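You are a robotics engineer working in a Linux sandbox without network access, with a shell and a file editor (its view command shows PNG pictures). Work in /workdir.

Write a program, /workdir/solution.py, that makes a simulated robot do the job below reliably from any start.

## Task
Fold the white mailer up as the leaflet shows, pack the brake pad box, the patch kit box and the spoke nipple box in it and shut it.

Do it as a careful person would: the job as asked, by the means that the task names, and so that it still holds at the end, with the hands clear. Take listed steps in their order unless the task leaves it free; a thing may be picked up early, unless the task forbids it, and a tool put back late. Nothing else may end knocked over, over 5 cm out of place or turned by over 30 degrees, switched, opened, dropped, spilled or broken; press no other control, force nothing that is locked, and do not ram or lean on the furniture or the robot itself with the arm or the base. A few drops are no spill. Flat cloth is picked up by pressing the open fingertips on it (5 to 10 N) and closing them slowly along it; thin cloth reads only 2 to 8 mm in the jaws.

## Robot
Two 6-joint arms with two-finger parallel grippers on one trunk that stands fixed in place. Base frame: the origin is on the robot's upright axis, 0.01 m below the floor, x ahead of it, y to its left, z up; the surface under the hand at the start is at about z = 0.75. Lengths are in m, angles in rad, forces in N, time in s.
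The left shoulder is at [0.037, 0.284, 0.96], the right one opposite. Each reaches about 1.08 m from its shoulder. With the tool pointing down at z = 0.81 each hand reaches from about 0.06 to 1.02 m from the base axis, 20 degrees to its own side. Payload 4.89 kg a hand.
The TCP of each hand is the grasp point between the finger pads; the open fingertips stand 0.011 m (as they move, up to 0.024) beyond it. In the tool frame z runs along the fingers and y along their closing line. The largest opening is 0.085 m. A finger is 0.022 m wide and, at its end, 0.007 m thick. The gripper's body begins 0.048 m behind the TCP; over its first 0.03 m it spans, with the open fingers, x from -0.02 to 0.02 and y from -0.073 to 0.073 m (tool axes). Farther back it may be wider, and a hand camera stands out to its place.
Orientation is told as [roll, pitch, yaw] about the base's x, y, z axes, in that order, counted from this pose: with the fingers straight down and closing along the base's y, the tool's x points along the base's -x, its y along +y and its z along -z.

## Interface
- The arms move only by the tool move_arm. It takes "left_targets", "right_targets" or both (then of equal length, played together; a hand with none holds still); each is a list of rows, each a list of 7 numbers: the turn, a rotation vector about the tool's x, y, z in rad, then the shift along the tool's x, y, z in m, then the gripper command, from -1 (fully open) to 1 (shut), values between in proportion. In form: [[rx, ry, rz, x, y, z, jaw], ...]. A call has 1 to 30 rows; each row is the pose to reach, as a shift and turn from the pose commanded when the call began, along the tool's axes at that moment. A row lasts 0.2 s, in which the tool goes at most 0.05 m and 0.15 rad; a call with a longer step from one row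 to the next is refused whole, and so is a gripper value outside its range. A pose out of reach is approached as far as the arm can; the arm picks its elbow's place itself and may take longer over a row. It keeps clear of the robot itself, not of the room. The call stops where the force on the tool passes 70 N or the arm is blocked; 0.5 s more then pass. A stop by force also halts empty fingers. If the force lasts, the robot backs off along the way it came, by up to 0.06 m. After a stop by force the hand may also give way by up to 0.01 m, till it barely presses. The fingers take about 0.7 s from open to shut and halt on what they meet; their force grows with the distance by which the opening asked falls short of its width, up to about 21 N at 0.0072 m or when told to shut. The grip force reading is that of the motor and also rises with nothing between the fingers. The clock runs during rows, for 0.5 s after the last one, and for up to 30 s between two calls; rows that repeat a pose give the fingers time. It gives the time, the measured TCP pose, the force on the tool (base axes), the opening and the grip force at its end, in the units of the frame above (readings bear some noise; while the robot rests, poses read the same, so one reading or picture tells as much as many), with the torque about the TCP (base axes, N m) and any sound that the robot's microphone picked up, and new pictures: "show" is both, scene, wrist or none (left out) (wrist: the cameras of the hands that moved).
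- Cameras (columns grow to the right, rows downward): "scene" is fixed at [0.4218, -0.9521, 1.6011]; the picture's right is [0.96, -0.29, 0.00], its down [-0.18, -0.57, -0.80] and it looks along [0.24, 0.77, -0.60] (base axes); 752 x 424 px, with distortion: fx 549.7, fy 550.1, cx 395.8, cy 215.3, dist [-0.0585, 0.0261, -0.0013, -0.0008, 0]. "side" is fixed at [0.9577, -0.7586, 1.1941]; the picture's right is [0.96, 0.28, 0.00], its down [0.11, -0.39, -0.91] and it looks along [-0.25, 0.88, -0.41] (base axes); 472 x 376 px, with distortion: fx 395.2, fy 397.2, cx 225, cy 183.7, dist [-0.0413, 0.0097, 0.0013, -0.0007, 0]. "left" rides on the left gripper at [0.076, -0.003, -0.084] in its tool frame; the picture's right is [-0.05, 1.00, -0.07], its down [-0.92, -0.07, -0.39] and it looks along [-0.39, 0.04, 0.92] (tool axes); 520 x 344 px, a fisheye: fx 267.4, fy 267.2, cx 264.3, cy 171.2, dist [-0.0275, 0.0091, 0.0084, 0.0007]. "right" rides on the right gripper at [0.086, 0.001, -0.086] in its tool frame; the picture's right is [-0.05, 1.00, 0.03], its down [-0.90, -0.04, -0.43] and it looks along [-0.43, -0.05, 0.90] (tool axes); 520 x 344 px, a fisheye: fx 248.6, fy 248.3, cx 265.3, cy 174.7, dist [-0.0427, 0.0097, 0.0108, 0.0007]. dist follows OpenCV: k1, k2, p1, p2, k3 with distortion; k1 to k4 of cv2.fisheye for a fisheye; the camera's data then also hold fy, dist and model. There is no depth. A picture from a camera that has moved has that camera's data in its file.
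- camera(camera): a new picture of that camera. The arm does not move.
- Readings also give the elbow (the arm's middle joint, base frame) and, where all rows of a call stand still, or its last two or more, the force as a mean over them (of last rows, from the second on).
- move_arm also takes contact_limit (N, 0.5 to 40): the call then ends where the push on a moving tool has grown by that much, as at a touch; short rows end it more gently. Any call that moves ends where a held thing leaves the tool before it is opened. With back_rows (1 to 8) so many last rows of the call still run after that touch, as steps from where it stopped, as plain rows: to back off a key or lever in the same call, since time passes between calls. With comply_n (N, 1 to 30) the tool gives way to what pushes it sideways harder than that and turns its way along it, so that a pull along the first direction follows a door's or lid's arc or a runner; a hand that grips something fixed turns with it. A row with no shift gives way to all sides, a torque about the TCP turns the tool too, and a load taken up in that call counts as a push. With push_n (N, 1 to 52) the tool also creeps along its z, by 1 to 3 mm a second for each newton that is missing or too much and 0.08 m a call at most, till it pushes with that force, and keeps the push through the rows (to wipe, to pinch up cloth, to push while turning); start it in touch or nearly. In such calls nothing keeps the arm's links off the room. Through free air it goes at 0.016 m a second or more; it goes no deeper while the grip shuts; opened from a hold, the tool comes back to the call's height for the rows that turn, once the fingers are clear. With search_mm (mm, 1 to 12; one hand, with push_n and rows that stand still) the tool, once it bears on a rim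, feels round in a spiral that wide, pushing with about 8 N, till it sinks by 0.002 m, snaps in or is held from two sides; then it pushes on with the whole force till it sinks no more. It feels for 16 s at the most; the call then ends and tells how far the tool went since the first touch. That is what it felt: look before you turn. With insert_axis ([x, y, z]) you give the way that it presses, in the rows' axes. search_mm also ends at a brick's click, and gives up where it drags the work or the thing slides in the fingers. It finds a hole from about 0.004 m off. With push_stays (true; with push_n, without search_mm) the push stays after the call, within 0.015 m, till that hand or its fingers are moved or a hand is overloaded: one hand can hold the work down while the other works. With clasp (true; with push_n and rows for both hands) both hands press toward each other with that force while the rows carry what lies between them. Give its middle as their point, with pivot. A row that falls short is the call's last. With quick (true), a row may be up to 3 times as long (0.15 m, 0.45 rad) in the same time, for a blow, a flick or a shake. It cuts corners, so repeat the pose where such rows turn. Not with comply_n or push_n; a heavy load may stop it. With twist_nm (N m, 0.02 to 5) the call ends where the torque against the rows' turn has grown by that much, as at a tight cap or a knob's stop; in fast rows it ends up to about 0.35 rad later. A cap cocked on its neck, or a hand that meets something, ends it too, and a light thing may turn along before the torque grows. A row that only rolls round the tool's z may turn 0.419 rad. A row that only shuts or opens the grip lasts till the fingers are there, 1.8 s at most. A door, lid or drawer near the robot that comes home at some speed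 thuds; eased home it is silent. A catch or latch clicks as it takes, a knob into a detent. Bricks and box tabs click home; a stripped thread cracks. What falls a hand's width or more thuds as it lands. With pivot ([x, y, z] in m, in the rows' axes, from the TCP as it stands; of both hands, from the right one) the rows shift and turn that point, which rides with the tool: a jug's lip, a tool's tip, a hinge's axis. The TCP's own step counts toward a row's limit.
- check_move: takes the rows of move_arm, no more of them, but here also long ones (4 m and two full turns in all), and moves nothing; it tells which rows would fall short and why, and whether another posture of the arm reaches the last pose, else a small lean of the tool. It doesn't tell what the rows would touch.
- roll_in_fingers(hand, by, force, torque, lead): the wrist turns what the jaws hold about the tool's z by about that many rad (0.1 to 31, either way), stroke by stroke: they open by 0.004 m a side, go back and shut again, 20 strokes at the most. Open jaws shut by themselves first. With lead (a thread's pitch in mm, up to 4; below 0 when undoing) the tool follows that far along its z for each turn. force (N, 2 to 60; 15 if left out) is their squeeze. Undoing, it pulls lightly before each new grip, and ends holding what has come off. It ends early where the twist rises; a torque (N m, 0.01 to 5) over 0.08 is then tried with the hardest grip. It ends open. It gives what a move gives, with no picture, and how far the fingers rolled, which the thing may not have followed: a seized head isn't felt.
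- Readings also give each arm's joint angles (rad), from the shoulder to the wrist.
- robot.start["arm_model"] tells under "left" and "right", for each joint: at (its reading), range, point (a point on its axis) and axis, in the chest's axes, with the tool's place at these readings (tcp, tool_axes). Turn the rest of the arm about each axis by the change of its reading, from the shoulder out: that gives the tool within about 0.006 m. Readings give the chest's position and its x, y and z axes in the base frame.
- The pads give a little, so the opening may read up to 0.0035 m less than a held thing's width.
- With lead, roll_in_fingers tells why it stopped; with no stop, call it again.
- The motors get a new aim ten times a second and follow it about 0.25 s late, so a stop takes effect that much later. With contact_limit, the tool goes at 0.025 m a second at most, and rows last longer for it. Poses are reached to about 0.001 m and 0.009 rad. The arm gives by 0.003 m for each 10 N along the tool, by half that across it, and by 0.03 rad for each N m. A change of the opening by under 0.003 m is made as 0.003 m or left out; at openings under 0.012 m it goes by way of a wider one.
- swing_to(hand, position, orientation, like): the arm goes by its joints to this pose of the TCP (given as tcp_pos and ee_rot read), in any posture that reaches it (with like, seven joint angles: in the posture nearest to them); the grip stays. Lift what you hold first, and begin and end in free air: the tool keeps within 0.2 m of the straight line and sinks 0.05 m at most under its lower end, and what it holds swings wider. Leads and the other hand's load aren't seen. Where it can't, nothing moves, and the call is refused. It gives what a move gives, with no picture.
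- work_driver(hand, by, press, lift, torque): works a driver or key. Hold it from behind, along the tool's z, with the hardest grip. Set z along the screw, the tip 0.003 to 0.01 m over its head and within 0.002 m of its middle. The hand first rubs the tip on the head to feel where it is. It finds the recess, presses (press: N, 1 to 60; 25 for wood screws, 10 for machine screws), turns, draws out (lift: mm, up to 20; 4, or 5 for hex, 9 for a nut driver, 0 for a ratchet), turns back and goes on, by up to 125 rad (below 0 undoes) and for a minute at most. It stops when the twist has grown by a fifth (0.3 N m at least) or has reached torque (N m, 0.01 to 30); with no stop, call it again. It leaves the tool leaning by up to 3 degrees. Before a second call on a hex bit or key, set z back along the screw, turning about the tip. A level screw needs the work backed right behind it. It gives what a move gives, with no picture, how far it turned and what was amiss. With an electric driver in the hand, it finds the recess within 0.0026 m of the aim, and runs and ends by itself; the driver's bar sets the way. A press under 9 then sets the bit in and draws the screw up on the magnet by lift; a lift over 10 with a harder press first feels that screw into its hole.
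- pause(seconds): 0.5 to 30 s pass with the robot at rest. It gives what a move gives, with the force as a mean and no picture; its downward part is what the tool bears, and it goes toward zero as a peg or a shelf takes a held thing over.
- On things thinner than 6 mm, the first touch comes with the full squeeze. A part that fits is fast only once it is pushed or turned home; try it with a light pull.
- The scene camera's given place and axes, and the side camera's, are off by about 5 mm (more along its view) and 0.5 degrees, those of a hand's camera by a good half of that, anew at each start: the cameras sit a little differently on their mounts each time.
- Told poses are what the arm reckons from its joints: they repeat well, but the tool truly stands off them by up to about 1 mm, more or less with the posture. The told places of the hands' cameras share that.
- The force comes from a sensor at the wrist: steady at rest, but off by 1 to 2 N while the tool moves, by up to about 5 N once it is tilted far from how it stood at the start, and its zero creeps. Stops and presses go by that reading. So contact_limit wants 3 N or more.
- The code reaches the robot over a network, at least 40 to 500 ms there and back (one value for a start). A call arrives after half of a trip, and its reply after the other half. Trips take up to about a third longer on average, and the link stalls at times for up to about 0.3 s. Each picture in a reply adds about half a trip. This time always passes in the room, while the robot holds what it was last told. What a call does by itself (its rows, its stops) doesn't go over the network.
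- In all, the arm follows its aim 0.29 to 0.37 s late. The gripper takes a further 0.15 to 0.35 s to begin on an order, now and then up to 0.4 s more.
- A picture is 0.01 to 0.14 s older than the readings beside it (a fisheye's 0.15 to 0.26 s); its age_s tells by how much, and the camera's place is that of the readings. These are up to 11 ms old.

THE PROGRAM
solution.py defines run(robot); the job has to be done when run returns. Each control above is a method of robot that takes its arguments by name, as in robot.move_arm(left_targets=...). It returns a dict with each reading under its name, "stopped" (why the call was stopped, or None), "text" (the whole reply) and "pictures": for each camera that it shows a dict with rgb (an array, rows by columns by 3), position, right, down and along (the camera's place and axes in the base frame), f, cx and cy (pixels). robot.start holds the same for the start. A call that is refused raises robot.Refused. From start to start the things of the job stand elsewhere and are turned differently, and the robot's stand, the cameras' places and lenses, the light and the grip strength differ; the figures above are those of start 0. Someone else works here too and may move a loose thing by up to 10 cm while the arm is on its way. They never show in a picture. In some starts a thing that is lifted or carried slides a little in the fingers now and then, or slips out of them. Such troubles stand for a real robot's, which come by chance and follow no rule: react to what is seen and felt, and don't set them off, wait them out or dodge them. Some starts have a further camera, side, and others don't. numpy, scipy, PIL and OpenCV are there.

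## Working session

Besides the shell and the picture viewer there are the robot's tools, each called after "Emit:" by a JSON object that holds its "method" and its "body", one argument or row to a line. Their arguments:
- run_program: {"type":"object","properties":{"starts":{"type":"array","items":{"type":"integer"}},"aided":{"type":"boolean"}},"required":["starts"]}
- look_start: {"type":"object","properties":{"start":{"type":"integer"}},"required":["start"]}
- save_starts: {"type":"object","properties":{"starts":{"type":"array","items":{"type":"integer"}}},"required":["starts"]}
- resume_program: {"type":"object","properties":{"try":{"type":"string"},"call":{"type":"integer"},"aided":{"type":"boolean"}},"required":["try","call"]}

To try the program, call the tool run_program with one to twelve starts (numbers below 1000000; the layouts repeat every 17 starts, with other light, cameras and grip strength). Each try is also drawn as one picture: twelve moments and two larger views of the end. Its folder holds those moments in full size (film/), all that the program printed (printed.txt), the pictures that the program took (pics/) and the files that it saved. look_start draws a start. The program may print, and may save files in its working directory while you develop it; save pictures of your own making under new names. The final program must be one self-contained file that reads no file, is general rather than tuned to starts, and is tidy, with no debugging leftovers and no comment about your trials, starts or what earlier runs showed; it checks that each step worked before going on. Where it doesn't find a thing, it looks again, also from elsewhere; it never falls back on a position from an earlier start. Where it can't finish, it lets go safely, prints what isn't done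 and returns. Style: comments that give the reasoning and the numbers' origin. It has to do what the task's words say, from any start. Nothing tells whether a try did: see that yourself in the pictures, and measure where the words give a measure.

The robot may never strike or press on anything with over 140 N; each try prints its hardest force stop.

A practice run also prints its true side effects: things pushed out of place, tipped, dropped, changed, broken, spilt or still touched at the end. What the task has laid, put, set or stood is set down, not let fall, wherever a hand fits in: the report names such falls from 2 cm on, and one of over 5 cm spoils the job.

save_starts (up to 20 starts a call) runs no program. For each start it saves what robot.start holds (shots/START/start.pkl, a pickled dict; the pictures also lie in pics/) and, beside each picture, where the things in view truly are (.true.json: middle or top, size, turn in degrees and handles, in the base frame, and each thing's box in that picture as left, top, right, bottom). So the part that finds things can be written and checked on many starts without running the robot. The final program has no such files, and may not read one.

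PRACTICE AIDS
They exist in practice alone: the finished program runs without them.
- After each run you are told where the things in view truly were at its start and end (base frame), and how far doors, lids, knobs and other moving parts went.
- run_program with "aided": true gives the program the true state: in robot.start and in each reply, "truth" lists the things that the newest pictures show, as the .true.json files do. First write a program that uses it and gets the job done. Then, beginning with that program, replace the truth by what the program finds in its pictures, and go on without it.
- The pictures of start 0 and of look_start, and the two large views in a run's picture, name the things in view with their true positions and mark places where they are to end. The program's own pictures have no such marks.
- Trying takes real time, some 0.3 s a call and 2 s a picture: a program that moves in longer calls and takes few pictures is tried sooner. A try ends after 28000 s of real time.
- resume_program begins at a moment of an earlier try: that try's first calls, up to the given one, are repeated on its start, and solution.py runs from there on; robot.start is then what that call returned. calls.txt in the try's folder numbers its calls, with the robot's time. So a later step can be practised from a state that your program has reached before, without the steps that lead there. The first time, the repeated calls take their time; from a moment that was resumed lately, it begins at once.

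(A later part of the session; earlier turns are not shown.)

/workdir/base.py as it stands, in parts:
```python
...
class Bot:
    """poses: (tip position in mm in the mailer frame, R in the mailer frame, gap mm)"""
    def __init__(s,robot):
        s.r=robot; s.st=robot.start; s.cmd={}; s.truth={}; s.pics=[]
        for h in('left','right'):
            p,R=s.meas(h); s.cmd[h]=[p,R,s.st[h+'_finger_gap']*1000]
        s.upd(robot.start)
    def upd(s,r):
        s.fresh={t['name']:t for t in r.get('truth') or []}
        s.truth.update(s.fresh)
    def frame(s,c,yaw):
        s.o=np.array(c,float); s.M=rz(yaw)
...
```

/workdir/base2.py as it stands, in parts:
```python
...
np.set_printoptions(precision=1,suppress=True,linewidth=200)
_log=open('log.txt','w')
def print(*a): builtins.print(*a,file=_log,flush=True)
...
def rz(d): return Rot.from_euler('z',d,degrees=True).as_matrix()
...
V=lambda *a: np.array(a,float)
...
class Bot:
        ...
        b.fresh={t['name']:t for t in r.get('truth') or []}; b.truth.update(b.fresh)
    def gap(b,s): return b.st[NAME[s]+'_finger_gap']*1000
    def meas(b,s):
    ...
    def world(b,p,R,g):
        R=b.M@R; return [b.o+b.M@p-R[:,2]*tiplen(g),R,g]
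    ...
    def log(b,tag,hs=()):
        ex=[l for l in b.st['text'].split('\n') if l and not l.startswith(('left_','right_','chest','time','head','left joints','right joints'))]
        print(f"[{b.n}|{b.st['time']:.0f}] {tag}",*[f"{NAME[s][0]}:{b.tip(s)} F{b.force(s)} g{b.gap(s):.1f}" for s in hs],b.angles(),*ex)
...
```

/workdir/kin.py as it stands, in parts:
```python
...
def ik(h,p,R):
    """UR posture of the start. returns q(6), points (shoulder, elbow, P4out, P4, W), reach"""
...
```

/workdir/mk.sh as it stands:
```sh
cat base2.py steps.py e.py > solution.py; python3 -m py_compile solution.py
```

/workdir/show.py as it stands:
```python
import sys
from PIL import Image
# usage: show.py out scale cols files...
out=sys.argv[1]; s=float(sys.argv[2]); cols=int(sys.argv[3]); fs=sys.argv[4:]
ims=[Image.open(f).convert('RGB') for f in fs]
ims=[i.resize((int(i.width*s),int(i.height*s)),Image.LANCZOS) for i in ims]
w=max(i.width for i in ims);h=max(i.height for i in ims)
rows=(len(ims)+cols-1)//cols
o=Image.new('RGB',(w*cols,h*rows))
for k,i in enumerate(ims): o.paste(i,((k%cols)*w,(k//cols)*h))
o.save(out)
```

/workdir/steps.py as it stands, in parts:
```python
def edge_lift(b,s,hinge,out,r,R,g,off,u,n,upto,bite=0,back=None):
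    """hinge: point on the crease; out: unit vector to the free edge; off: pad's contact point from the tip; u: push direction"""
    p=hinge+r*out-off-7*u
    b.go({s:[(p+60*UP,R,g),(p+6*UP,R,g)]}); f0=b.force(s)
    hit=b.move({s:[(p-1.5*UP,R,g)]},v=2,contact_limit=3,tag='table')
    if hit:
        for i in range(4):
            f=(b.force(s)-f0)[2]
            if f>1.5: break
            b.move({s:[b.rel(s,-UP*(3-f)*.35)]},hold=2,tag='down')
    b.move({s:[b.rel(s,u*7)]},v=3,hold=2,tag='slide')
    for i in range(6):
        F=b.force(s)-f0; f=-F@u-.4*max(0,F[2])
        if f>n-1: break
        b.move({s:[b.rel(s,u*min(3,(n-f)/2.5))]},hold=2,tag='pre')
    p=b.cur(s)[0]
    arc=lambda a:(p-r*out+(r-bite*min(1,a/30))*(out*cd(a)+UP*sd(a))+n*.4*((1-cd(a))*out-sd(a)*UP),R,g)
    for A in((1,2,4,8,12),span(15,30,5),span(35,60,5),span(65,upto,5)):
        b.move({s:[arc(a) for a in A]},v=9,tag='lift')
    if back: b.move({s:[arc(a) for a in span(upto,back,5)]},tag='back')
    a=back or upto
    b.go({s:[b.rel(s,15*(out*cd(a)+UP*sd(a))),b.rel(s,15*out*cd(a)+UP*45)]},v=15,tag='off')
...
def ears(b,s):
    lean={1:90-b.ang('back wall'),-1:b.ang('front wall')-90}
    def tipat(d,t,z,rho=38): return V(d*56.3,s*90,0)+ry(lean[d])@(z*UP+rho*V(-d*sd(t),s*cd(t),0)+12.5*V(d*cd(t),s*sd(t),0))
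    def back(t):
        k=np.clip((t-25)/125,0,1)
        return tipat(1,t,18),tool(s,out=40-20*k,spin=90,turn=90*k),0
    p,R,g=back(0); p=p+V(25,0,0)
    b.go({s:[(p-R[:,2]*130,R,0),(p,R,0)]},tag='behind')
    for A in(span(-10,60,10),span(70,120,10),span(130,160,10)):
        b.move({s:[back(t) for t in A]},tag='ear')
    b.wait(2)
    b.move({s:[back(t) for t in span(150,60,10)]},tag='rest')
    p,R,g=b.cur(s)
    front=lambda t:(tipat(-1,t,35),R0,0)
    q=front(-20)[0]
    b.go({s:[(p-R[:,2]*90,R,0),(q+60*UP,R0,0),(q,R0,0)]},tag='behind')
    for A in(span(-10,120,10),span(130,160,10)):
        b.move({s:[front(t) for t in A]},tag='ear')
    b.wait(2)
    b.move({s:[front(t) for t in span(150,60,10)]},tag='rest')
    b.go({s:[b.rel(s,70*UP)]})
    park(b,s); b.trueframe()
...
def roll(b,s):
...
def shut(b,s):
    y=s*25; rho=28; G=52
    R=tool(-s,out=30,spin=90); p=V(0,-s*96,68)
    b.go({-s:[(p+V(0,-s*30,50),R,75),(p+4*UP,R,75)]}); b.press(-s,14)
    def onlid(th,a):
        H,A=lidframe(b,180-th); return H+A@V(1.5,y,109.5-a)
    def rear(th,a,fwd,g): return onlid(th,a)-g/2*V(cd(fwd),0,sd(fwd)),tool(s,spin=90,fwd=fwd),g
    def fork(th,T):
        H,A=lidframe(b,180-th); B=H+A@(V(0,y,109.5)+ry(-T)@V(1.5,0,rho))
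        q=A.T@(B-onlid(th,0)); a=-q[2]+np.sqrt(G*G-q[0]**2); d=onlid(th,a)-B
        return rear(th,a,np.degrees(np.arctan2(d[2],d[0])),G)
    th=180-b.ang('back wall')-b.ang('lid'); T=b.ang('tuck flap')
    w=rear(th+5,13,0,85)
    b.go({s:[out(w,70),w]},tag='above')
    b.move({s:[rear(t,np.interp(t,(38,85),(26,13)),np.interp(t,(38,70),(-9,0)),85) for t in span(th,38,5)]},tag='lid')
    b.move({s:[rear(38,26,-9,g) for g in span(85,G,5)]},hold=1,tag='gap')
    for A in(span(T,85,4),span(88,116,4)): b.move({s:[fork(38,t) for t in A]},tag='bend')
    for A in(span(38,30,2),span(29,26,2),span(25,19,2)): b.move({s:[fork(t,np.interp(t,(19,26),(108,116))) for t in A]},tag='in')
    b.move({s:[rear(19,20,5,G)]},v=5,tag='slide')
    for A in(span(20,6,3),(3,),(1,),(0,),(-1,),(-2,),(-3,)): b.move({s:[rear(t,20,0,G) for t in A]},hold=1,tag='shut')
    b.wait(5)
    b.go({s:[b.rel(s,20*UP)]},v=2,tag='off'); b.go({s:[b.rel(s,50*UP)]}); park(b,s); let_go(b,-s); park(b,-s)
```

View /workdir/v/a.png

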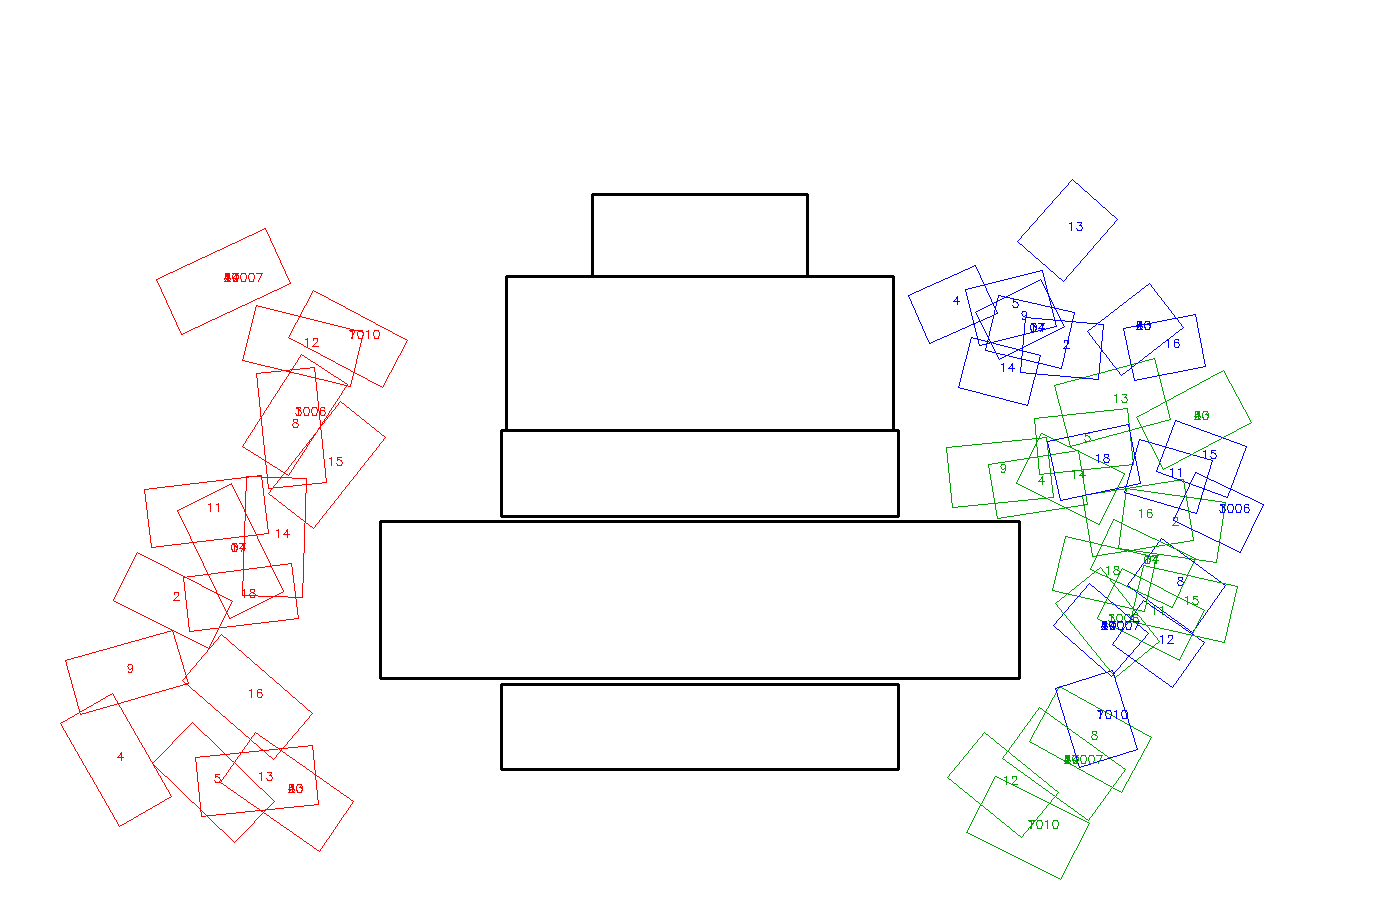

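```bash
cd /workdir && python3 show.py v/a.png 0.75 4 $(for s in 1 4 6 7 10 13 14 40; do ls shots/$s/pics/*left.png shots/$s/pics/*right.png; done); python3 - <<'E'
import pickle,glob
for s in (0,1,4,6,7,10,13,14,40,17,34):
    d=pickle.load(open(f'/workdir/shots/{s}/start.pkl','rb')); print(s,d['left_tcp_pos'],d['right_tcp_pos'],d['left_ee_rot'],list(d['pictures']))
for f in sorted(glob.glob('/workdir/runs/*/pics.pkl')):
    p=pickle.load(open(f,'rb')); print(f,len(p),end='; ')
E
```

```text
0 [0.5936, 0.1942, 0.9921] [0.6642, -0.2981, 1.0497] [0.0, -0.002, -0.002] ['scene', 'right', 'left', 'side']
1 [0.5439, 0.1334, 1.032] [0.7059, -0.2884, 0.9976] [0.0, 0.0, -0.002] ['scene', 'right', 'left', 'side']
4 [0.6084, 0.1121, 0.9902] [0.5736, -0.3798, 0.9922] [0.0, 0.0, 0.002] ['scene', 'right', 'left', 'side']
6 [0.567, 0.1777, 0.9917] [0.5316, -0.1775, 1.038] [-0.002, 0.0, 0.0] ['scene', 'right', 'left', 'side']
7 [0.5967, 0.0858, 1.0045] [0.4716, -0.3807, 1.0591] [0.0, 0.0, 0.0] ['scene', 'right', 'left', 'side']
10 [0.5534, 0.2422, 1.0038] [0.6751, -0.2714, 1.0071] [-0.002, 0.0, 0.0] ['scene', 'right', 'left', 'side']
13 [0.5215, 0.2044, 0.9632] [0.6198, -0.2392, 0.9931] [0.0, 0.0, 0.0] ['scene', 'right', 'left', 'side']
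14 [0.5406, 0.1478, 1.0716] [0.6662, -0.2755, 1.0701] [0.0, 0.0, 0.0] ['scene', 'right', 'left', 'side']
40 [0.5294, 0.183, 1.0778] [0.5262, -0.193, 1.0572] [-0.001, 0.0, 0.0] ['scene', 'right', 'left', 'side']
17 [0.6669, 0.2823, 1.0171] [0.5464, -0.2507, 1.0757] [-0.002, 0.0, -0.002] ['scene', 'right', 'left', 'side']
34 [0.6522, 0.2325, 1.0437] [0.6814, -0.3093, 1.0585] [0.0, -0.002, -0.002] ['scene', 'right', 'left', 'side']
/workdir/runs/002_start0/pics.pkl 18; /workdir/runs/003_start9/pics.pkl 13; /workdir/runs/004_start0/pics.pkl 14; /workdir/runs/005_start0/pics.pkl 12; /workdir/runs/006_start0/pics.pkl 4; /workdir/runs/007_start0/pics.pkl 0; /workdir/runs/008_start0/pics.pkl 0; /workdir/runs/010_start0/pics.pkl 4; /workdir/runs/011_start0/pics.pkl 4; /workdir/runs/012_start0/pics.pkl 4; /workdir/runs/013_start0/pics.pkl 3; /workdir/runs/013_start4/pics.pkl 3; /workdir/runs/014_start0/pics.pkl 3; /workdir/runs/015_start0/pics.pkl 7; /workdir/runs/016_start0/pics.pkl 2; /workdir/runs/017_start0/pics.pkl 2; /workdir/runs/018_start0/pics.pkl 2; /workdir/runs/019_start0/pics.pkl 1; /workdir/runs/020_start0/pics.pkl 1; /workdir/runs/021_start0/pics.pkl 2; /workdir/runs/022_start0/pics.pkl 0; /workdir/runs/023_start0/pics.pkl 2; /workdir/runs/024_start0/pics.pkl 2; /workdir/runs/025_start0/pics.pkl 6; /workdir/runs/026_start0/pics.pkl 1; 
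```

View /workdir/v/a.png

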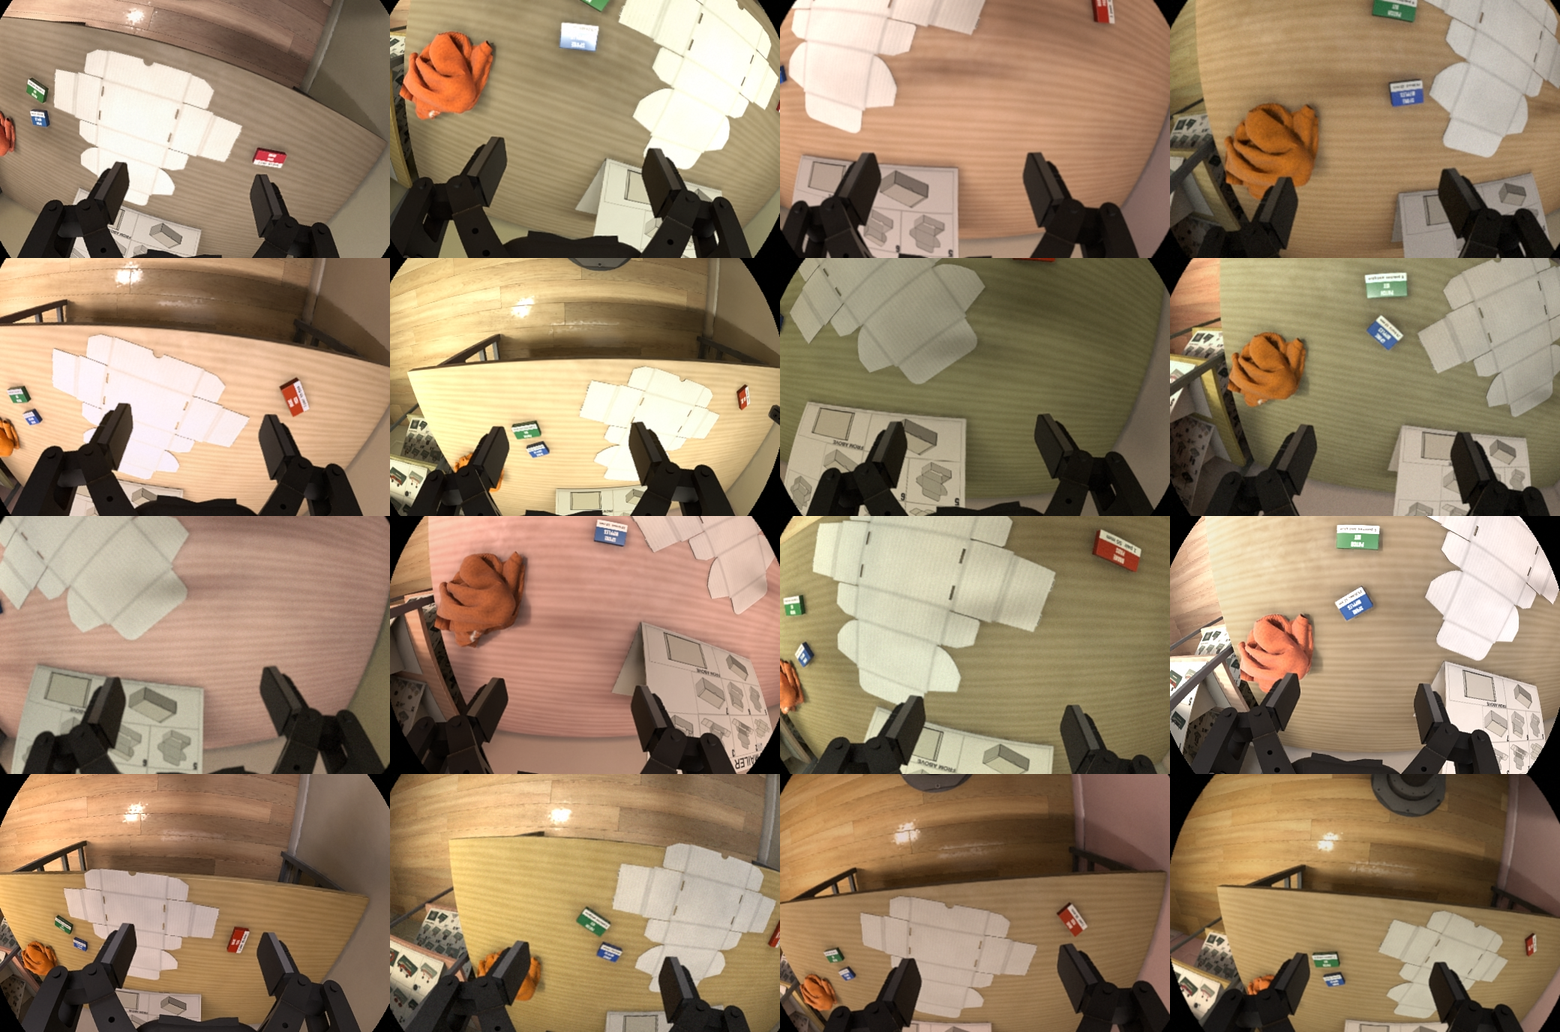

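```bash
mkdir -p /workdir/src && cd /workdir/src && cat > a_geom.py <<'E'
import re
from itertools import product

import cv2
import numpy as np
from scipy.spatial.transform import Rotation

LEFT, RIGHT = 1, -1             # a side is also the sign of its y
BACK, FRONT = 1, -1             # an end is also the sign of its x
SIDE = {LEFT: "left", RIGHT: "right"}
END = {BACK: "back", FRONT: "front"}
X, Y, UP = np.eye(3)


def vec(*values):
    return np.array(values, float)


def sin(angle):
    return np.sin(np.radians(angle))


def cos(angle):
    return np.cos(np.radians(angle))


def about(axis, angle):
    """The matrix that turns by this angle about a unit axis."""
    return cv2.Rodrigues(np.radians(angle) * np.asarray(axis, float))[0]


def span(first, last, step):
    """Evenly spaced values from first to last, at most a step apart."""
    return np.linspace(first, last, int(np.ceil(abs(last - first) / step)) + 1)


# ---------------------------------------------------------------- shapes

class Slab:
    """A convex outline with a thickness, and points along its edges."""

    def __init__(self, outline, thickness, step):
        corners = np.array([(x, y, 0) for x, y in outline], float)
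        points, tangents = [], []
        normals, limits = [UP, -UP], [thickness / 2] * 2
        for a, b in zip(corners, np.roll(corners, -1, axis=0)):
            length = np.linalg.norm(b - a)
            count = int(round(length / step))
            for i, face in product(range(count), (1, -1)):
                points.append(a + (b - a) * (i + 0.5) / count + face * thickness / 2 * UP)
                tangents.append((b - a) / length)
            normal = np.cross(b - a, UP) / length
            normals.append(normal * np.sign(normal @ (a - corners.mean(0))))
            limits.append(normals[-1] @ a)
        self.points, self.tangents = np.array(points), np.array(tangents)
        # The solid is a shade smaller than its edges, so it can't hide those that face us.
        self.normals, self.limits = np.array(normals), np.array(limits) - thickness / 50

    def hides(self, eye, points):
        """Which of the points lie behind the slab, all in the slab's own frame."""
        rate = (points - eye) @ self.normals.T + 1e-12
        crossing = (self.limits - self.normals @ eye) / rate
        enters = np.where(rate < 0, crossing, 0).max(1)
        leaves = np.where(rate > 0, crossing, 1).min(1)
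        return enters < leaves


def blank_panels():
    """The blank as {name: (parent, point of the crease, way out from it, slab)}.

    The sizes are those of the die cut, measured in rectified pictures. The origin is the
    floor's middle, x runs toward the lid, and creases lie halfway through the 3 mm board.
    """
    def rectangle(x0, x1, y0, y1):
        return [(x0, y0), (x1, y0), (x1, y1), (x0, y1)]

    flap_half = [(230.9, 77), (270, 77), (284, 71), (290, 57)]
    rows = [("floor", None, 0, X, rectangle(-56.3, 56.3, -93.4, 93.4)),
            ("front", "floor", 56.3, -X, rectangle(-121, -56.3, -90, 90)),
            ("back", "floor", 56.3, X, rectangle(56.3, 121.4, -90, 90)),
            ("lid", "back", 121.4, X, rectangle(121.4, 230.9, -82.1, 82.1)),
            ("flap", "lid", 230.9, X, flap_half + [(x, -y) for x, y in flap_half[::-1]])]
    ear = [(60, 90), (60, 142), (103, 142), (118, 118), (118, 90)]
    wing = [(125, 82.1), (127, 92), (132, 104), (141, 116), (154, 128), (170, 138),
            (205, 138), (224, 82.1)]
    for s, side in SIDE.items():
        for name, parent, crease, outline in (
                ("front ear", "front", 90, [(-x, y) for x, y in ear]),
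                ("back ear", "back", 90, ear),
                ("wing", "lid", 82.1, wing),
                ("outer", "floor", 93.4, rectangle(-58, 58, 93.4, 158.3)),
                ("top", side + " outer", 158.3, rectangle(-53, 53, 158.3, 165.1)),
                ("inner", side + " top", 165.1,
                 [(-53, 165.1), (53, 165.1), (51, 227.5), (-51, 227.5)])):
            rows.append((f"{side} {name}", parent, crease, s * Y,
                         [(x, s * y) for x, y in outline]))
    return {name: (parent, crease * out, out, Slab(outline, 3, 8))
            for name, parent, crease, out, outline in rows}


PANELS = blank_panels()
CUBE = Slab([(-0.5, -0.5), (0.5, -0.5), (0.5, 0.5), (-0.5, 0.5)], 1, 0.1)


def mailer_parts(state):
    """The mailer as {name: (slab, axes, origin)} in the base frame.

    The state holds x, y and yaw of the floor, z of the table, and for each other panel
    the angle by which it is folded against its parent.
    """
    parts = {}
    for name, (parent, crease, out, slab) in PANELS.items():
        if parent is None:
            axes, origin = about(UP, state["yaw"]), vec(state["x"], state["y"], state["z"] + 1.5)
        else:
            _, base_axes, base_origin = parts[parent]
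            axes = base_axes @ about((out[1], -out[0], 0), state[name])
            origin = base_origin + (base_axes - axes) @ crease
        parts[name] = slab, axes, origin
    return parts


def edges_of(parts):
    """Points on the parts' edges, and for each a second one 1 mm along its edge."""
    points = np.vstack([slab.points @ axes.T + origin for slab, axes, origin in parts.values()])
    ways = np.vstack([slab.tangents @ axes.T for slab, axes, _ in parts.values()])
    return points, points + ways / np.linalg.norm(ways, axis=1, keepdims=True)


E
cat > b_view.py <<'E'
# ---------------------------------------------------------------- seeing

class View:
    """One picture of a hand's fisheye camera, prepared for matching edges."""

    BINS = 12                   # directions of edges, 15 degrees apart

    def __init__(self, picture, hand, mount, blocks):
        self.picture, self.hand, self.mount = picture, hand, mount
        self.rgb = np.ascontiguousarray(picture["rgb"][..., :3], np.uint8)
        # Logarithms make contrast independent of exposure. Hue counts for more than
        # brightness, since wood grain and shadows change only the latter.
        r, g, b = np.log(self.rgb.astype(np.float32) + 20).transpose(2, 0, 1)
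        self.tones = np.dstack([(r + g + b) / 3, 1.5 * (r - g), 1.5 * ((r + g) / 2 - b)])
        covered = (cv2.blur(self.rgb.max(2), (5, 5)) < 8).astype(np.uint8)   # beyond the lens
        for block in blocks:
            ahead = block[(block - self.eye()[0]) @ self.eye()[1][:, 2] > 5]
            if len(ahead):
                outline = cv2.convexHull(self.project(ahead).astype(np.int32))
                cv2.fillConvexPoly(covered, outline, 1)
        covered[[0, -1]] = covered[:, [0, -1]] = 1
        self.clear = cv2.dilate(covered, np.ones((7, 7), np.uint8)) == 0
        self.maps = {}

    def eye(self, mount=None):
        """The camera's place and axes, corrected by its mount's shift and turn."""
        mount = self.mount if mount is None else mount
        axes = np.array([self.picture[k] for k in ("right", "down", "along")], float).T
        place = 1000 * np.array(self.picture["position"]) + axes @ mount[:3]
        return place, axes @ about(mount[3:], 1)

    def project(self, points, mount=None):
        place, axes = self.eye(mount)
        local, p = (points - place) @ axes, self.picture
        radius = np.hypot(local[..., 0], local[..., 1]) + 1e-9
        angle = np.arctan2(radius, local[..., 2])
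        scale = angle * np.polyval([*p["dist"][3::-1], 1], np.minimum(angle, 1.5) ** 2) / radius
        return local[..., :2] * scale[..., None] * (p["f"], p["fy"]) + (p["cx"], p["cy"])

    def cell(self, pixels):
        rows, columns = self.clear.shape
        return (np.clip(np.rint(pixels[..., 1]), 0, rows - 1).astype(int),
                np.clip(np.rint(pixels[..., 0]), 0, columns - 1).astype(int))

    def unhidden(self, parts, points):
        """Which of the points no part hides."""
        place, free = self.eye()[0], np.ones(len(points), bool)
        for slab, axes, origin in parts.values():
            inverse = np.linalg.inv(axes)
            free[free] = ~slab.hides(inverse @ (place - origin), (points[free] - origin) @ inverse.T)
        return free

    def edge_map(self, slack):
        """For each direction and pixel: how surely such an edge runs within slack pixels."""
        if slack in self.maps:
            return self.maps[slack]
        layers = []
        if slack == 0:
            u, v = np.meshgrid(*[np.arange(-7, 8)] * 2)
            for angle in np.arange(self.BINS) * 180 / self.BINS:
                along, across = u * cos(angle) + v * sin(angle), v * cos(angle) - u * sin(angle)
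                kernel = across * np.exp(-across ** 2 / 2 - along ** 2 / 18)
                slope = cv2.filter2D(self.tones, -1, kernel / (kernel * across).sum())
                layers.append(np.sqrt((slope ** 2).sum(2)))
            strongest = np.max(layers, axis=0)
            # An edge counts as far as it stands out from the noise and from its surroundings.
            level = 0.006 + np.median(strongest[self.clear]) + cv2.blur(strongest, (11, 11))
            layers = [(g / (strongest + 1e-9)) ** 2 * g ** 3 / (g ** 3 + level ** 3) for g in layers]
        else:
            disc = cv2.getStructuringElement(cv2.MORPH_ELLIPSE, (2 * slack + 1,) * 2)
            for layer in self.edge_map(0):
                near = cv2.GaussianBlur(cv2.dilate(layer, disc), (0, 0), slack / 2)
                layers.append(near - cv2.blur(near, (41, 41)) - 0.1)   # less what chance gives
        self.maps[slack] = np.array(layers, np.float32) * self.clear
        return self.maps[slack]

    def support(self, points, seconds, slack):
        """For each point of an edge: above 0 if the picture shows it, below if not."""
        pixels = self.project(points)
        way = self.project(seconds) - pixels
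        bins = np.rint(np.arctan2(way[..., 1], way[..., 0]) / np.pi * self.BINS).astype(int)
        return self.edge_map(slack)[(bins % self.BINS, *self.cell(pixels))]

    def crossings(self, pixels, normals, reach):
        """The edges that cross each pixel's normal: their offsets and weights."""
        offsets = np.arange(-reach - 2, reach + 3)
        tangents = normals[:, ::-1] * (1, -1)
        profile = 0
        for along in range(-3, 4):
            grid = (pixels + along * tangents)[:, None] + offsets[:, None] * normals[:, None]
            profile += cv2.remap(self.tones, grid.astype(np.float32), None, cv2.INTER_LINEAR,
                                 borderMode=cv2.BORDER_REPLICATE) / 7
        slope = np.linalg.norm(profile[:, 2:] - profile[:, :-2], axis=2) / 2
        before, peak, after = slope[:, :-2], slope[:, 1:-1], slope[:, 2:]
        found = (peak > before) & (peak >= after)
        shift = found * (after - before) / np.maximum(2 * (2 * peak - before - after), 1e-9)
        level = 0.012 + 0.3 * slope.max(1, keepdims=True)
        return offsets[2:-2] + shift, found * peak ** 3 / (peak ** 3 + level ** 3)


def match(views, parts, slack=1):
    """How well the pictures bear out these parts' edges: the sum and the number of points."""
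    points, seconds = edges_of(parts)
    total = count = 0
    for view in views:
        free = view.unhidden(parts, points)
        support = view.support(points[free], seconds[free], slack)
        total, count = total + support.sum(), count + np.count_nonzero(support)
    return total, count


def search(views, state, reach, turn, step):
    """The mailer's best place on a grid round its present one."""
    parts = mailer_parts(state)
    points, seconds = edges_of(parts)
    middle = vec(state["x"], state["y"], 0)
    shifts = np.array(list(product(span(-reach, reach, step), span(-reach, reach, step), [0])))
    chosen = [np.flatnonzero(view.unhidden(parts, points)) for view in views]
    chosen = [indices[::len(indices) // 150 + 1] for indices in chosen]
    best, slack = (-np.inf,), int(np.ceil(step / 2.5))
    for yaw in span(-turn, turn, step / 3):     # a third of a degree moves the rim by 1 mm
        axes, scores = about(UP, yaw), 0
        for view, indices in zip(views, chosen):
            a, b = ((p[indices] - middle) @ axes.T + middle + shifts[:, None]
                    for p in (points, seconds))
            scores = scores + view.support(a, b, slack).sum(1)
        best = max(best, (scores.max(), *shifts[scores.argmax(), :2], yaw))
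    return {**state, "x": state["x"] + best[1], "y": state["y"] + best[2],
            "yaw": state["yaw"] + best[3]}


def refine(views, shape, state, spreads, widths=(3, 2, 1.3, 1), calibrate=False):
    """Draws a shape's edges onto the nearest ones in the pictures, by least squares.

    spreads: the entries of the state that may change, and by about how much.
    widths: how near, in pixels, an edge has to be to count, round by round.
    calibrate: also correct the cameras' mounts, which are off by about 3 mm and 0.3 degrees.
    """
    prior, state, keys = state, dict(state), list(spreads)
    mounts = {view.hand: view.mount for view in views} if calibrate else {}
    stiffness = np.array([*spreads.values(), *[3, 3, 3, 0.3, 0.3, 0.3] * len(mounts)]) ** -2.0
    for width in widths:
        parts = shape(state)
        points, seconds = edges_of(parts)
        nudged = [edges_of(shape({**state, key: state[key] + 0.1}))[0] for key in keys]
        slopes, offsets, weights = [], [], []
        for view in views:
            free = view.unhidden(parts, points) & view.clear[view.cell(view.project(points))]
            if not free.any():
                continue
            pixels = view.project(points[free])
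            normals = (view.project(seconds[free]) - pixels)[:, ::-1] * (-1, 1)
            normals /= np.linalg.norm(normals, axis=1, keepdims=True) + 1e-9
            moved = [view.project(p[free]) for p in nudged]
            moved += [view.project(points[free], mount + nudge) if hand == view.hand else pixels
                      for hand, mount in mounts.items() for nudge in 0.1 * np.eye(6)]
            slopes.append(((np.array(moved) - pixels) * normals).sum(2).T / 0.1)
            offset, weight = view.crossings(pixels, normals, int(3 * width) + 2)
            offsets.append(offset)
            weights.append(weight)
        if not slopes:
            break
        slopes, offsets, weights = map(np.vstack, (slopes, offsets, weights))
        strayed = np.hstack([[state[key] - prior[key] for key in keys], *mounts.values()])
        change = np.zeros(len(stiffness))
        for _ in range(12):
            pull = weights * np.exp(-0.5 * ((offsets - (slopes @ change)[:, None]) / width) ** 2)
            total = pull.sum(1) + 1e-9
            aim = (pull * offsets).sum(1) / total
            trust = total / (total + 0.3) / (2 * width) ** 2
            change = np.linalg.solve((slopes.T * trust) @ slopes + np.diag(stiffness),
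                                     slopes.T @ (trust * aim) - stiffness * strayed)
        for key, value in zip(keys, change):
            state[key] += value
        for mount, value in zip(mounts.values(), change[len(keys):].reshape(-1, 6)):
            mount += value
    return state


E
cat > ../dv.py <<'E'
import sys,glob,json,pickle,time
for f in ('a_geom','b_view'): exec(compile(open(f'/workdir/src/{f}.py').read(),f,'exec'))
np.set_printoptions(precision=1,suppress=True,linewidth=200)
R0=np.diag([-1.,1,-1])
def tiplen(gap): return 24.0-56.9+np.sqrt(57.15**2-(gap/2-5.0)**2)
def blocks(st,own):
    out=[]
    for s,h in SIDE.items():
        g=st[h+'_finger_gap']*1000; R=Rotation.from_euler('xyz',st[h+'_ee_rot']).as_matrix()@R0
        tip=np.array(st[h+'_tcp_pos'])*1000+R[:,2]*tiplen(g)
        B=[]
        for f in(1,-1):
            B+=[((-12,12),(f*g/2,f*(g/2+9)),(0,40)),((-15,15),(f*g/2,f*(g/2+22)),(36,50)),((-20,20),(f*(g/4),f*(g/2+38)),(46,66)),((-21,21),(0,f*74),(62,100))]
        if s!=own: B+=[((-58,105),(-45,45),(100,150)),((-60,60),(-60,60),(150,330))]
        for xs,ys,zs in B: out.append(tip+np.array(list(product(*[np.linspace(*a,3) for a in(xs,ys,zs)])))*(1,1,-1)@R.T)
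    return out
def draw(view,parts,sc=2,col=(255,0,0)):
    im=view.rgb.copy(); im[~view.clear]=im[~view.clear]//2+(0,0,60)
    im=cv2.resize(im,None,fx=sc,fy=sc,interpolation=cv2.INTER_CUBIC)
    if parts:
        P,Q=edges_of(parts); f=view.unhidden(parts,P)
        for u,v in (view.project(P[f])+.5)*sc-.5:
            if abs(u)<5000 and abs(v)<5000: cv2.circle(im,(int(round(u)),int(round(v))),1 if sc>=2 else 0,col,-1)
    return im
def sheet(ims,cols,name='v/a.png'):
    ims=list(ims); h=max(i.shape[0] for i in ims); w=max(i.shape[1] for i in ims)
    o=np.zeros((h*((len(ims)+cols-1)//cols),w*cols,3),np.uint8)
    for k,i in enumerate(ims): o[k//cols*h:k//cols*h+i.shape[0],k%cols*w:k%cols*w+i.shape[1]]=i
    cv2.imwrite('/workdir/'+name,o[...,::-1])
FLAT={**{k:0. for k in PANELS},'x':550.,'y':0.,'z':741.,'yaw':0.}
E
cd .. && cat > t1.py <<'E'
exec(open('dv.py').read())
ims=[]
for s in map(int,sys.argv[1:]):
    d=pickle.load(open(f'shots/{s}/start.pkl','rb')); T={}
    for f in glob.glob(f'shots/{s}/pics/*.true.json'):
        for t in json.load(open(f))['things']: T[t['name']]=t
    m=T['white mailer']; t0=time.time()
    vs=[View(d['pictures'][h],k,np.zeros(6),blocks(d,k)) for k,h in SIDE.items()]
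    st=search(vs,FLAT,260,50,10); t1=time.time()
    st2=refine(vs,mailer_parts,st,dict(x=10,y=10,z=10,yaw=5),widths=(5,3,2,1.5),calibrate=True)
    tr=vec(*m['centre'])*1000-(0,0,1.5)
    print(s,[ (vec(q['x'],q['y'],q['z'])-tr,round(q['yaw']-m['yaw']-90,1)) for q in(st,st2)],match(vs,mailer_parts(st2)),round(t1-t0,1),round(time.time()-t1,1))
    ims+=[draw(v,mailer_parts(st2),1.5) for v in vs]
sheet(ims[:4],2)
E
python3 t1.py 6 10 1 4 7 13 14 40
```

```text
6 [(array([-4. ,  0. ,  2.5]), np.float64(0.3)), (array([ 0.3, -3. ,  0.7]), np.float64(0.3))] (np.float32(315.0763), np.int64(1301)) 2.9 0.1
10 [(array([-7. , -2. ,  0.5]), np.float64(0.7)), (array([-2.7, -1.7,  6.6]), np.float64(-0.0))] (np.float32(180.96194), np.int64(796)) 2.7 0.1
1 [(array([-6. , -3. ,  6.5]), np.float64(0.7)), (array([-0.7, -2.6, -1.9]), np.float64(0.2))] (np.float32(381.83112), np.int64(1531)) 2.8 0.1
4 [(array([-4. ,  8. ,  0.5]), np.float64(-2.0)), (array([-1.4,  2.9,  5.7]), np.float64(-0.9))] (np.float32(241.61934), np.int64(1012)) 2.9 0.1
7 [(array([-5. ,  1. , -1.5]), np.float64(-2.0)), (array([-3.7, -2.5,  3.6]), np.float64(0.0))] (np.float32(281.14786), np.int64(1119)) 2.8 0.1
13 [(array([-2. ,  3. , 10.5]), np.float64(-1.7)), (array([ 0.6, -1.4,  2.8]), np.float64(0.3))] (np.float32(309.4062), np.int64(1194)) 2.9 0.1
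14 [(array([-3. ,  0. , -6.5]), np.float64(0.7)), (array([-1.9, -0.3,  0.1]), np.float64(-0.2))] (np.float32(407.67606), np.int64(1438)) 2.8 0.1
40 [(array([-4. ,  0. ,  2.5]), np.float64(0.3)), (array([-1. ,  0.2,  0.1]), np.float64(0.3))] (np.float32(341.01166), np.int64(1336)) 2.9 0.1
```

View /workdir/v/a.png

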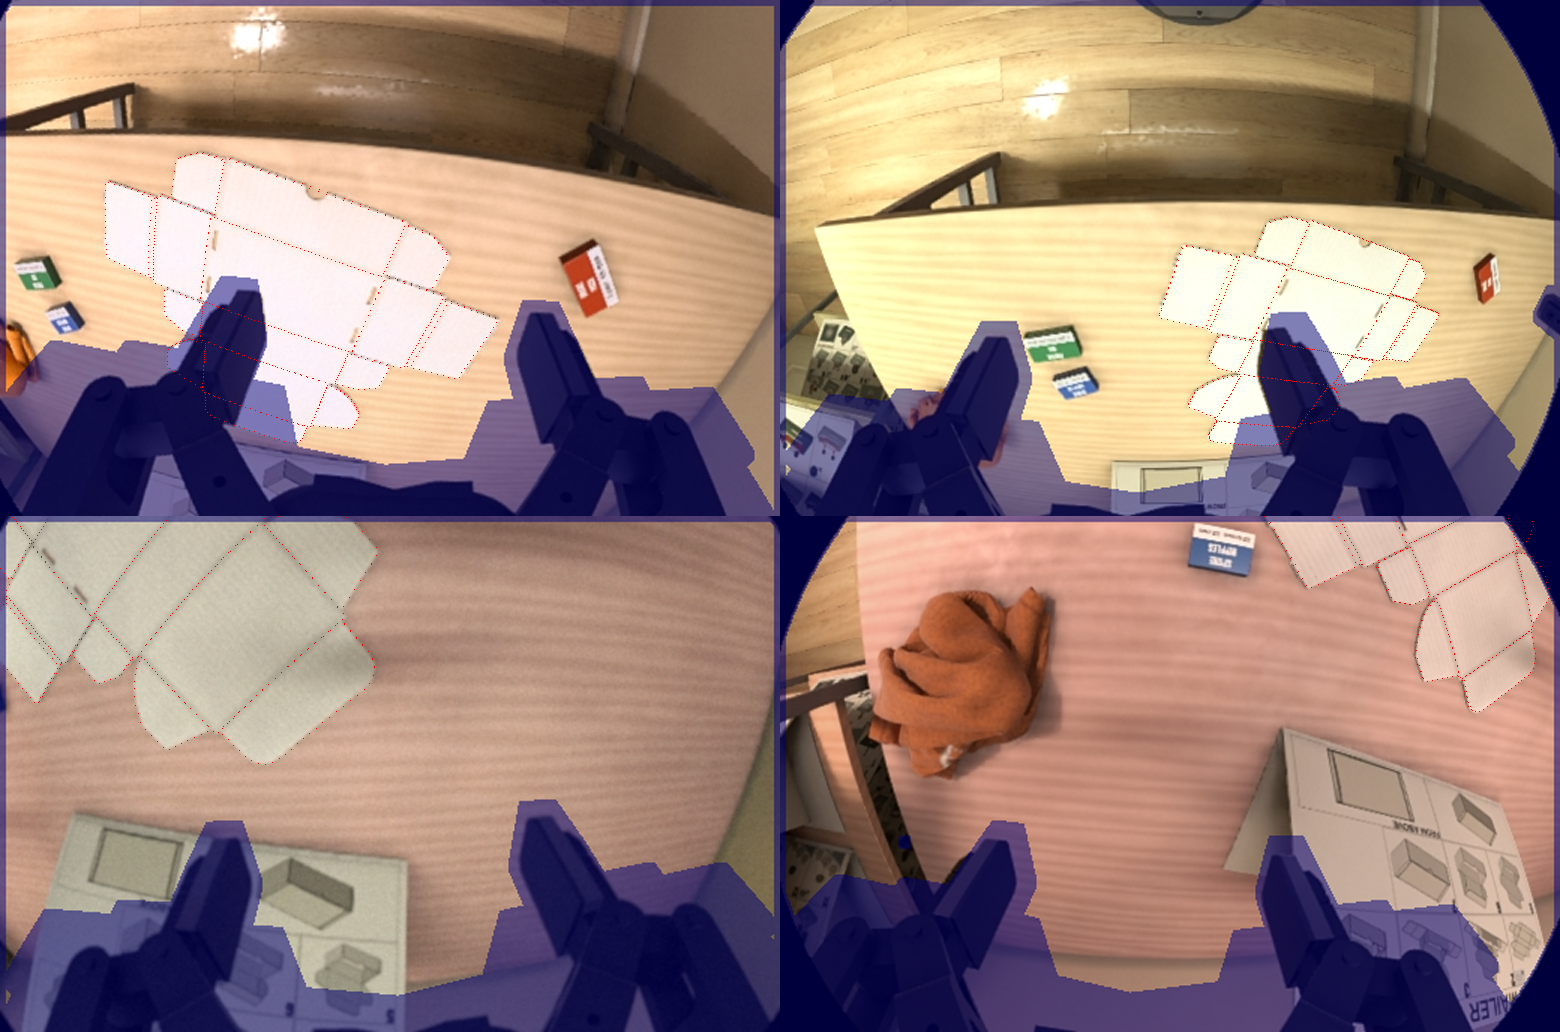

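```bash
cd /workdir && cat > reach0.py <<'E'
import json,glob,sys,builtins
exec(open('base2.py').read().replace("open('log.txt','w')","open('/dev/null','w')")); exec(open('steps.py').read())
from kin import ik
class F(Bot):
    def __init__(b,o,yaw):
        b.o=V(*o); b.M=rz(yaw); b.cmd={s:[V(500,250*s,1050),R0,85] for s in NAME}; b.rec={}; b.st={'text':''}; b.A={'back wall':88,'lid':-7,'front wall':86,'tuck flap':62}
    def move(b,paths,**k):
        for s,p in paths.items():
            for w in p:
                b.cmd[s]=b.world(*w); q,P,D=ik(NAME[s],b.cmd[s][0]/1000,b.cmd[s][1])
                f=sys._getframe(1)
                while f.f_code.co_name in('go','press','let_go','flatten'): f=f.f_back
                n=f.f_code.co_name
                if n=='edge_lift': n+=str(f.f_locals['r'])
                b.rec.setdefault((n,s),[]).append((D,np.hypot(*(P['W'][:2]-(.06,.42*s))),min(P['P4'][0],P['P3'][0],P['W'][0]),min(q[4],np.pi-q[4]),P['P4'][2]))
    def sync(b,s):pass
    def force(b,s): return V(0,0,0)
    def trueframe(b):pass
    def wait(b,t):pass
    def ang(b,k): return b.A[k]
res={}
for st in range(17):
    m=[t for f in glob.glob(f'shots/{st}/pics/*.true.json') for t in json.load(open(f))['things'] if t['name']=='white mailer'][0]
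    b=F(np.array(m['centre'])*1000,m['yaw']+90)
    for s in(1,-1):
        for fn in(walls,hold_front,ears,side_up,erect,roll,flap,wing,shut): fn(b,s)
    for k,v in b.rec.items(): v=np.array(v); res.setdefault(k,[]).append((v[:,0].max(),*v[:,1:].min(0)))
for k,v in sorted(res.items()):
    v=np.array(v); i=np.argsort(-v[:,0])[:3]; j=np.argsort(v[:,1])[:3]
    builtins.print(f'{k[0]:15s}{k[1]:2d} D',*[f'{v[a,0]:.3f}({a})' for a in i],' r',*[f'{v[a,1]:.2f}({a})' for a in j],f' x {v[:,2].min():.2f}({v[:,2].argmin()}) q5 {v[:,3].min():.2f} z {v[:,4].min():.2f}')
E
python3 reach0.py; python3 -c "
import pickle
d=pickle.load(open('/workdir/shots/0/start.pkl','rb')); print([j['range'] for j in d['arm_model']['left']['joints']] if 'joints' in d['arm_model']['left'] else d['arm_model']['left'])"
```

```text
ears           -1 D 0.766(12) 0.661(6) 0.651(0)  r 0.24(4) 0.25(9) 0.31(15)  x 0.17(4) q5 0.87 z 0.92
ears            1 D 0.784(6) 0.715(5) 0.702(8)  r 0.17(10) 0.26(7) 0.31(9)  x 0.07(10) q5 0.87 z 0.91
edge_lift134.1 -1 D 0.669(6) 0.650(8) 0.647(14)  r 0.32(4) 0.33(9) 0.38(15)  x 0.25(4) q5 1.57 z 1.00
edge_lift134.1  1 D 0.676(14) 0.667(6) 0.628(5)  r 0.26(10) 0.37(7) 0.39(9)  x 0.14(10) q5 1.57 z 1.00
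edge_lift163.5 -1 D 0.806(14) 0.795(6) 0.791(8)  r 0.42(9) 0.43(4) 0.45(7)  x 0.28(9) q5 1.53 z 0.99
edge_lift163.5  1 D 0.842(14) 0.840(6) 0.803(5)  r 0.42(10) 0.48(9) 0.48(13)  x 0.24(10) q5 1.53 z 0.99
edge_lift64.7  -1 D 0.683(6) 0.652(8) 0.631(14)  r 0.32(7) 0.40(10) 0.40(9)  x 0.16(9) q5 1.57 z 1.00
edge_lift64.7   1 D 0.651(14) 0.609(6) 0.587(12)  r 0.39(13) 0.45(9) 0.47(15)  x 0.17(9) q5 1.57 z 1.00
erect          -1 D 0.734(6) 0.731(14) 0.723(8)  r 0.42(9) 0.42(4) 0.46(15)  x 0.28(9) q5 1.57 z 1.12
erect           1 D 0.763(14) 0.757(6) 0.722(5)  r 0.40(10) 0.47(9) 0.48(13)  x 0.23(10) q5 1.57 z 1.12
flap           -1 D 0.768(12) 0.749(14) 0.721(0)  r 0.23(9) 0.25(15) 0.25(7)  x 0.11(9) q5 0.36 z 0.81
flap            1 D 0.817(6) 0.790(14) 0.771(5)  r 0.24(13) 0.27(9) 0.29(15)  x 0.06(10) q5 0.49 z 0.81
hold_floor     -1 D 0.657(6) 0.636(8) 0.633(14)  r 0.40(9) 0.41(4) 0.43(7)  x 0.26(9) q5 1.05 z 0.93
hold_floor      1 D 0.663(14) 0.653(6) 0.617(5)  r 0.40(10) 0.46(9) 0.46(13)  x 0.23(10) q5 1.05 z 0.93
hold_front     -1 D 0.561(12) 0.558(6) 0.536(8)  r 0.29(9) 0.29(4) 0.34(15)  x 0.20(9) q5 0.96 z 0.94
hold_front      1 D 0.599(6) 0.571(14) 0.545(5)  r 0.29(10) 0.35(9) 0.39(15)  x 0.13(10) q5 0.96 z 0.94
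park           -1 D 0.633(12) 0.547(14) 0.538(0)  r 0.25(4) 0.26(9) 0.32(13)  x 0.17(4) q5 1.13 z 1.13
park            1 D 0.654(6) 0.594(5) 0.594(14)  r 0.20(10) 0.31(7) 0.33(9)  x 0.08(10) q5 1.13 z 1.12
roll           -1 D 0.673(6) 0.650(8) 0.643(14)  r 0.32(4) 0.32(9) 0.37(15)  x 0.25(4) q5 1.57 z 1.01
roll            1 D 0.673(6) 0.670(14) 0.622(5)  r 0.26(10) 0.37(7) 0.39(9)  x 0.14(10) q5 1.57 z 1.01
seat           -1 D 0.671(6) 0.650(8) 0.644(14)  r 0.43(9) 0.44(4) 0.45(7)  x 0.27(9) q5 1.57 z 1.06
seat            1 D 0.672(14) 0.653(6) 0.622(5)  r 0.42(10) 0.48(13) 0.48(9)  x 0.24(10) q5 1.57 z 1.06
shut           -1 D 0.774(6) 0.753(8) 0.743(14)  r 0.32(4) 0.32(9) 0.37(7)  x 0.21(9) q5 1.05 z 0.99
shut            1 D 0.767(14) 0.732(6) 0.710(5)  r 0.26(10) 0.37(7) 0.39(9)  x 0.14(10) q5 1.05 z 0.99
walls          -1 D 0.789(14) 0.780(6) 0.775(8)  r 0.31(4) 0.32(9) 0.32(7)  x 0.16(9) q5 1.05 z 0.94
walls           1 D 0.825(14) 0.822(6) 0.786(5)  r 0.24(10) 0.35(7) 0.37(13)  x 0.13(10) q5 1.05 z 0.95
wing           -1 D 0.794(12) 0.668(0) 0.645(14)  r 0.19(9) 0.20(4) 0.24(15)  x 0.13(9) q5 0.48 z 0.91
wing            1 D 0.807(6) 0.734(5) 0.720(8)  r 0.16(10) 0.24(7) 0.25(9)  x 0.06(10) q5 0.48 z 0.90
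{'at': [0.16703, 0.23056, 0.00017, 1.70484, 1.93627, 1.57149, 0.16616], 'range': [[-2.96706, 2.96706], [-1.65806, 1.95477], [0.0, 0.0], [0.03491, 2.86234], [-1.15192, 4.76475], [-2.96706, 2.96706], [-3.05433, 3.05433]], 'point': [[0.06, 0.42, 0.0], [0.0371, 0.2839, 0.0], [0.0371, 0.2839, 0.0], [0.1546, 0.3969, 0.4138], [0.5158, 0.3361, 0.274], [0.4946, 0.2108, 0.274], [0.5934, 0.1943, 0.1741]], 'axis': [[0.0, 0.0, -1.0], [0.1662, 0.9861, 0.0], [0.0, 0.0, 0.0], [0.1662, 0.9861, 0.0], [-0.1662, -0.9861, 0.0], [0.9861, -0.1662, 0.0009], [-0.001, -0.0006, 1.0]], 'slides': [False, False, False, False, False, False, False], 'tcp': [0.5935, 0.1944, 0.032], 'tool_axes': [[-1.0, 0.0008, -0.001], [0.0008, 1.0, 0.0006], [0.001, 0.0006, -1.0]]}
```

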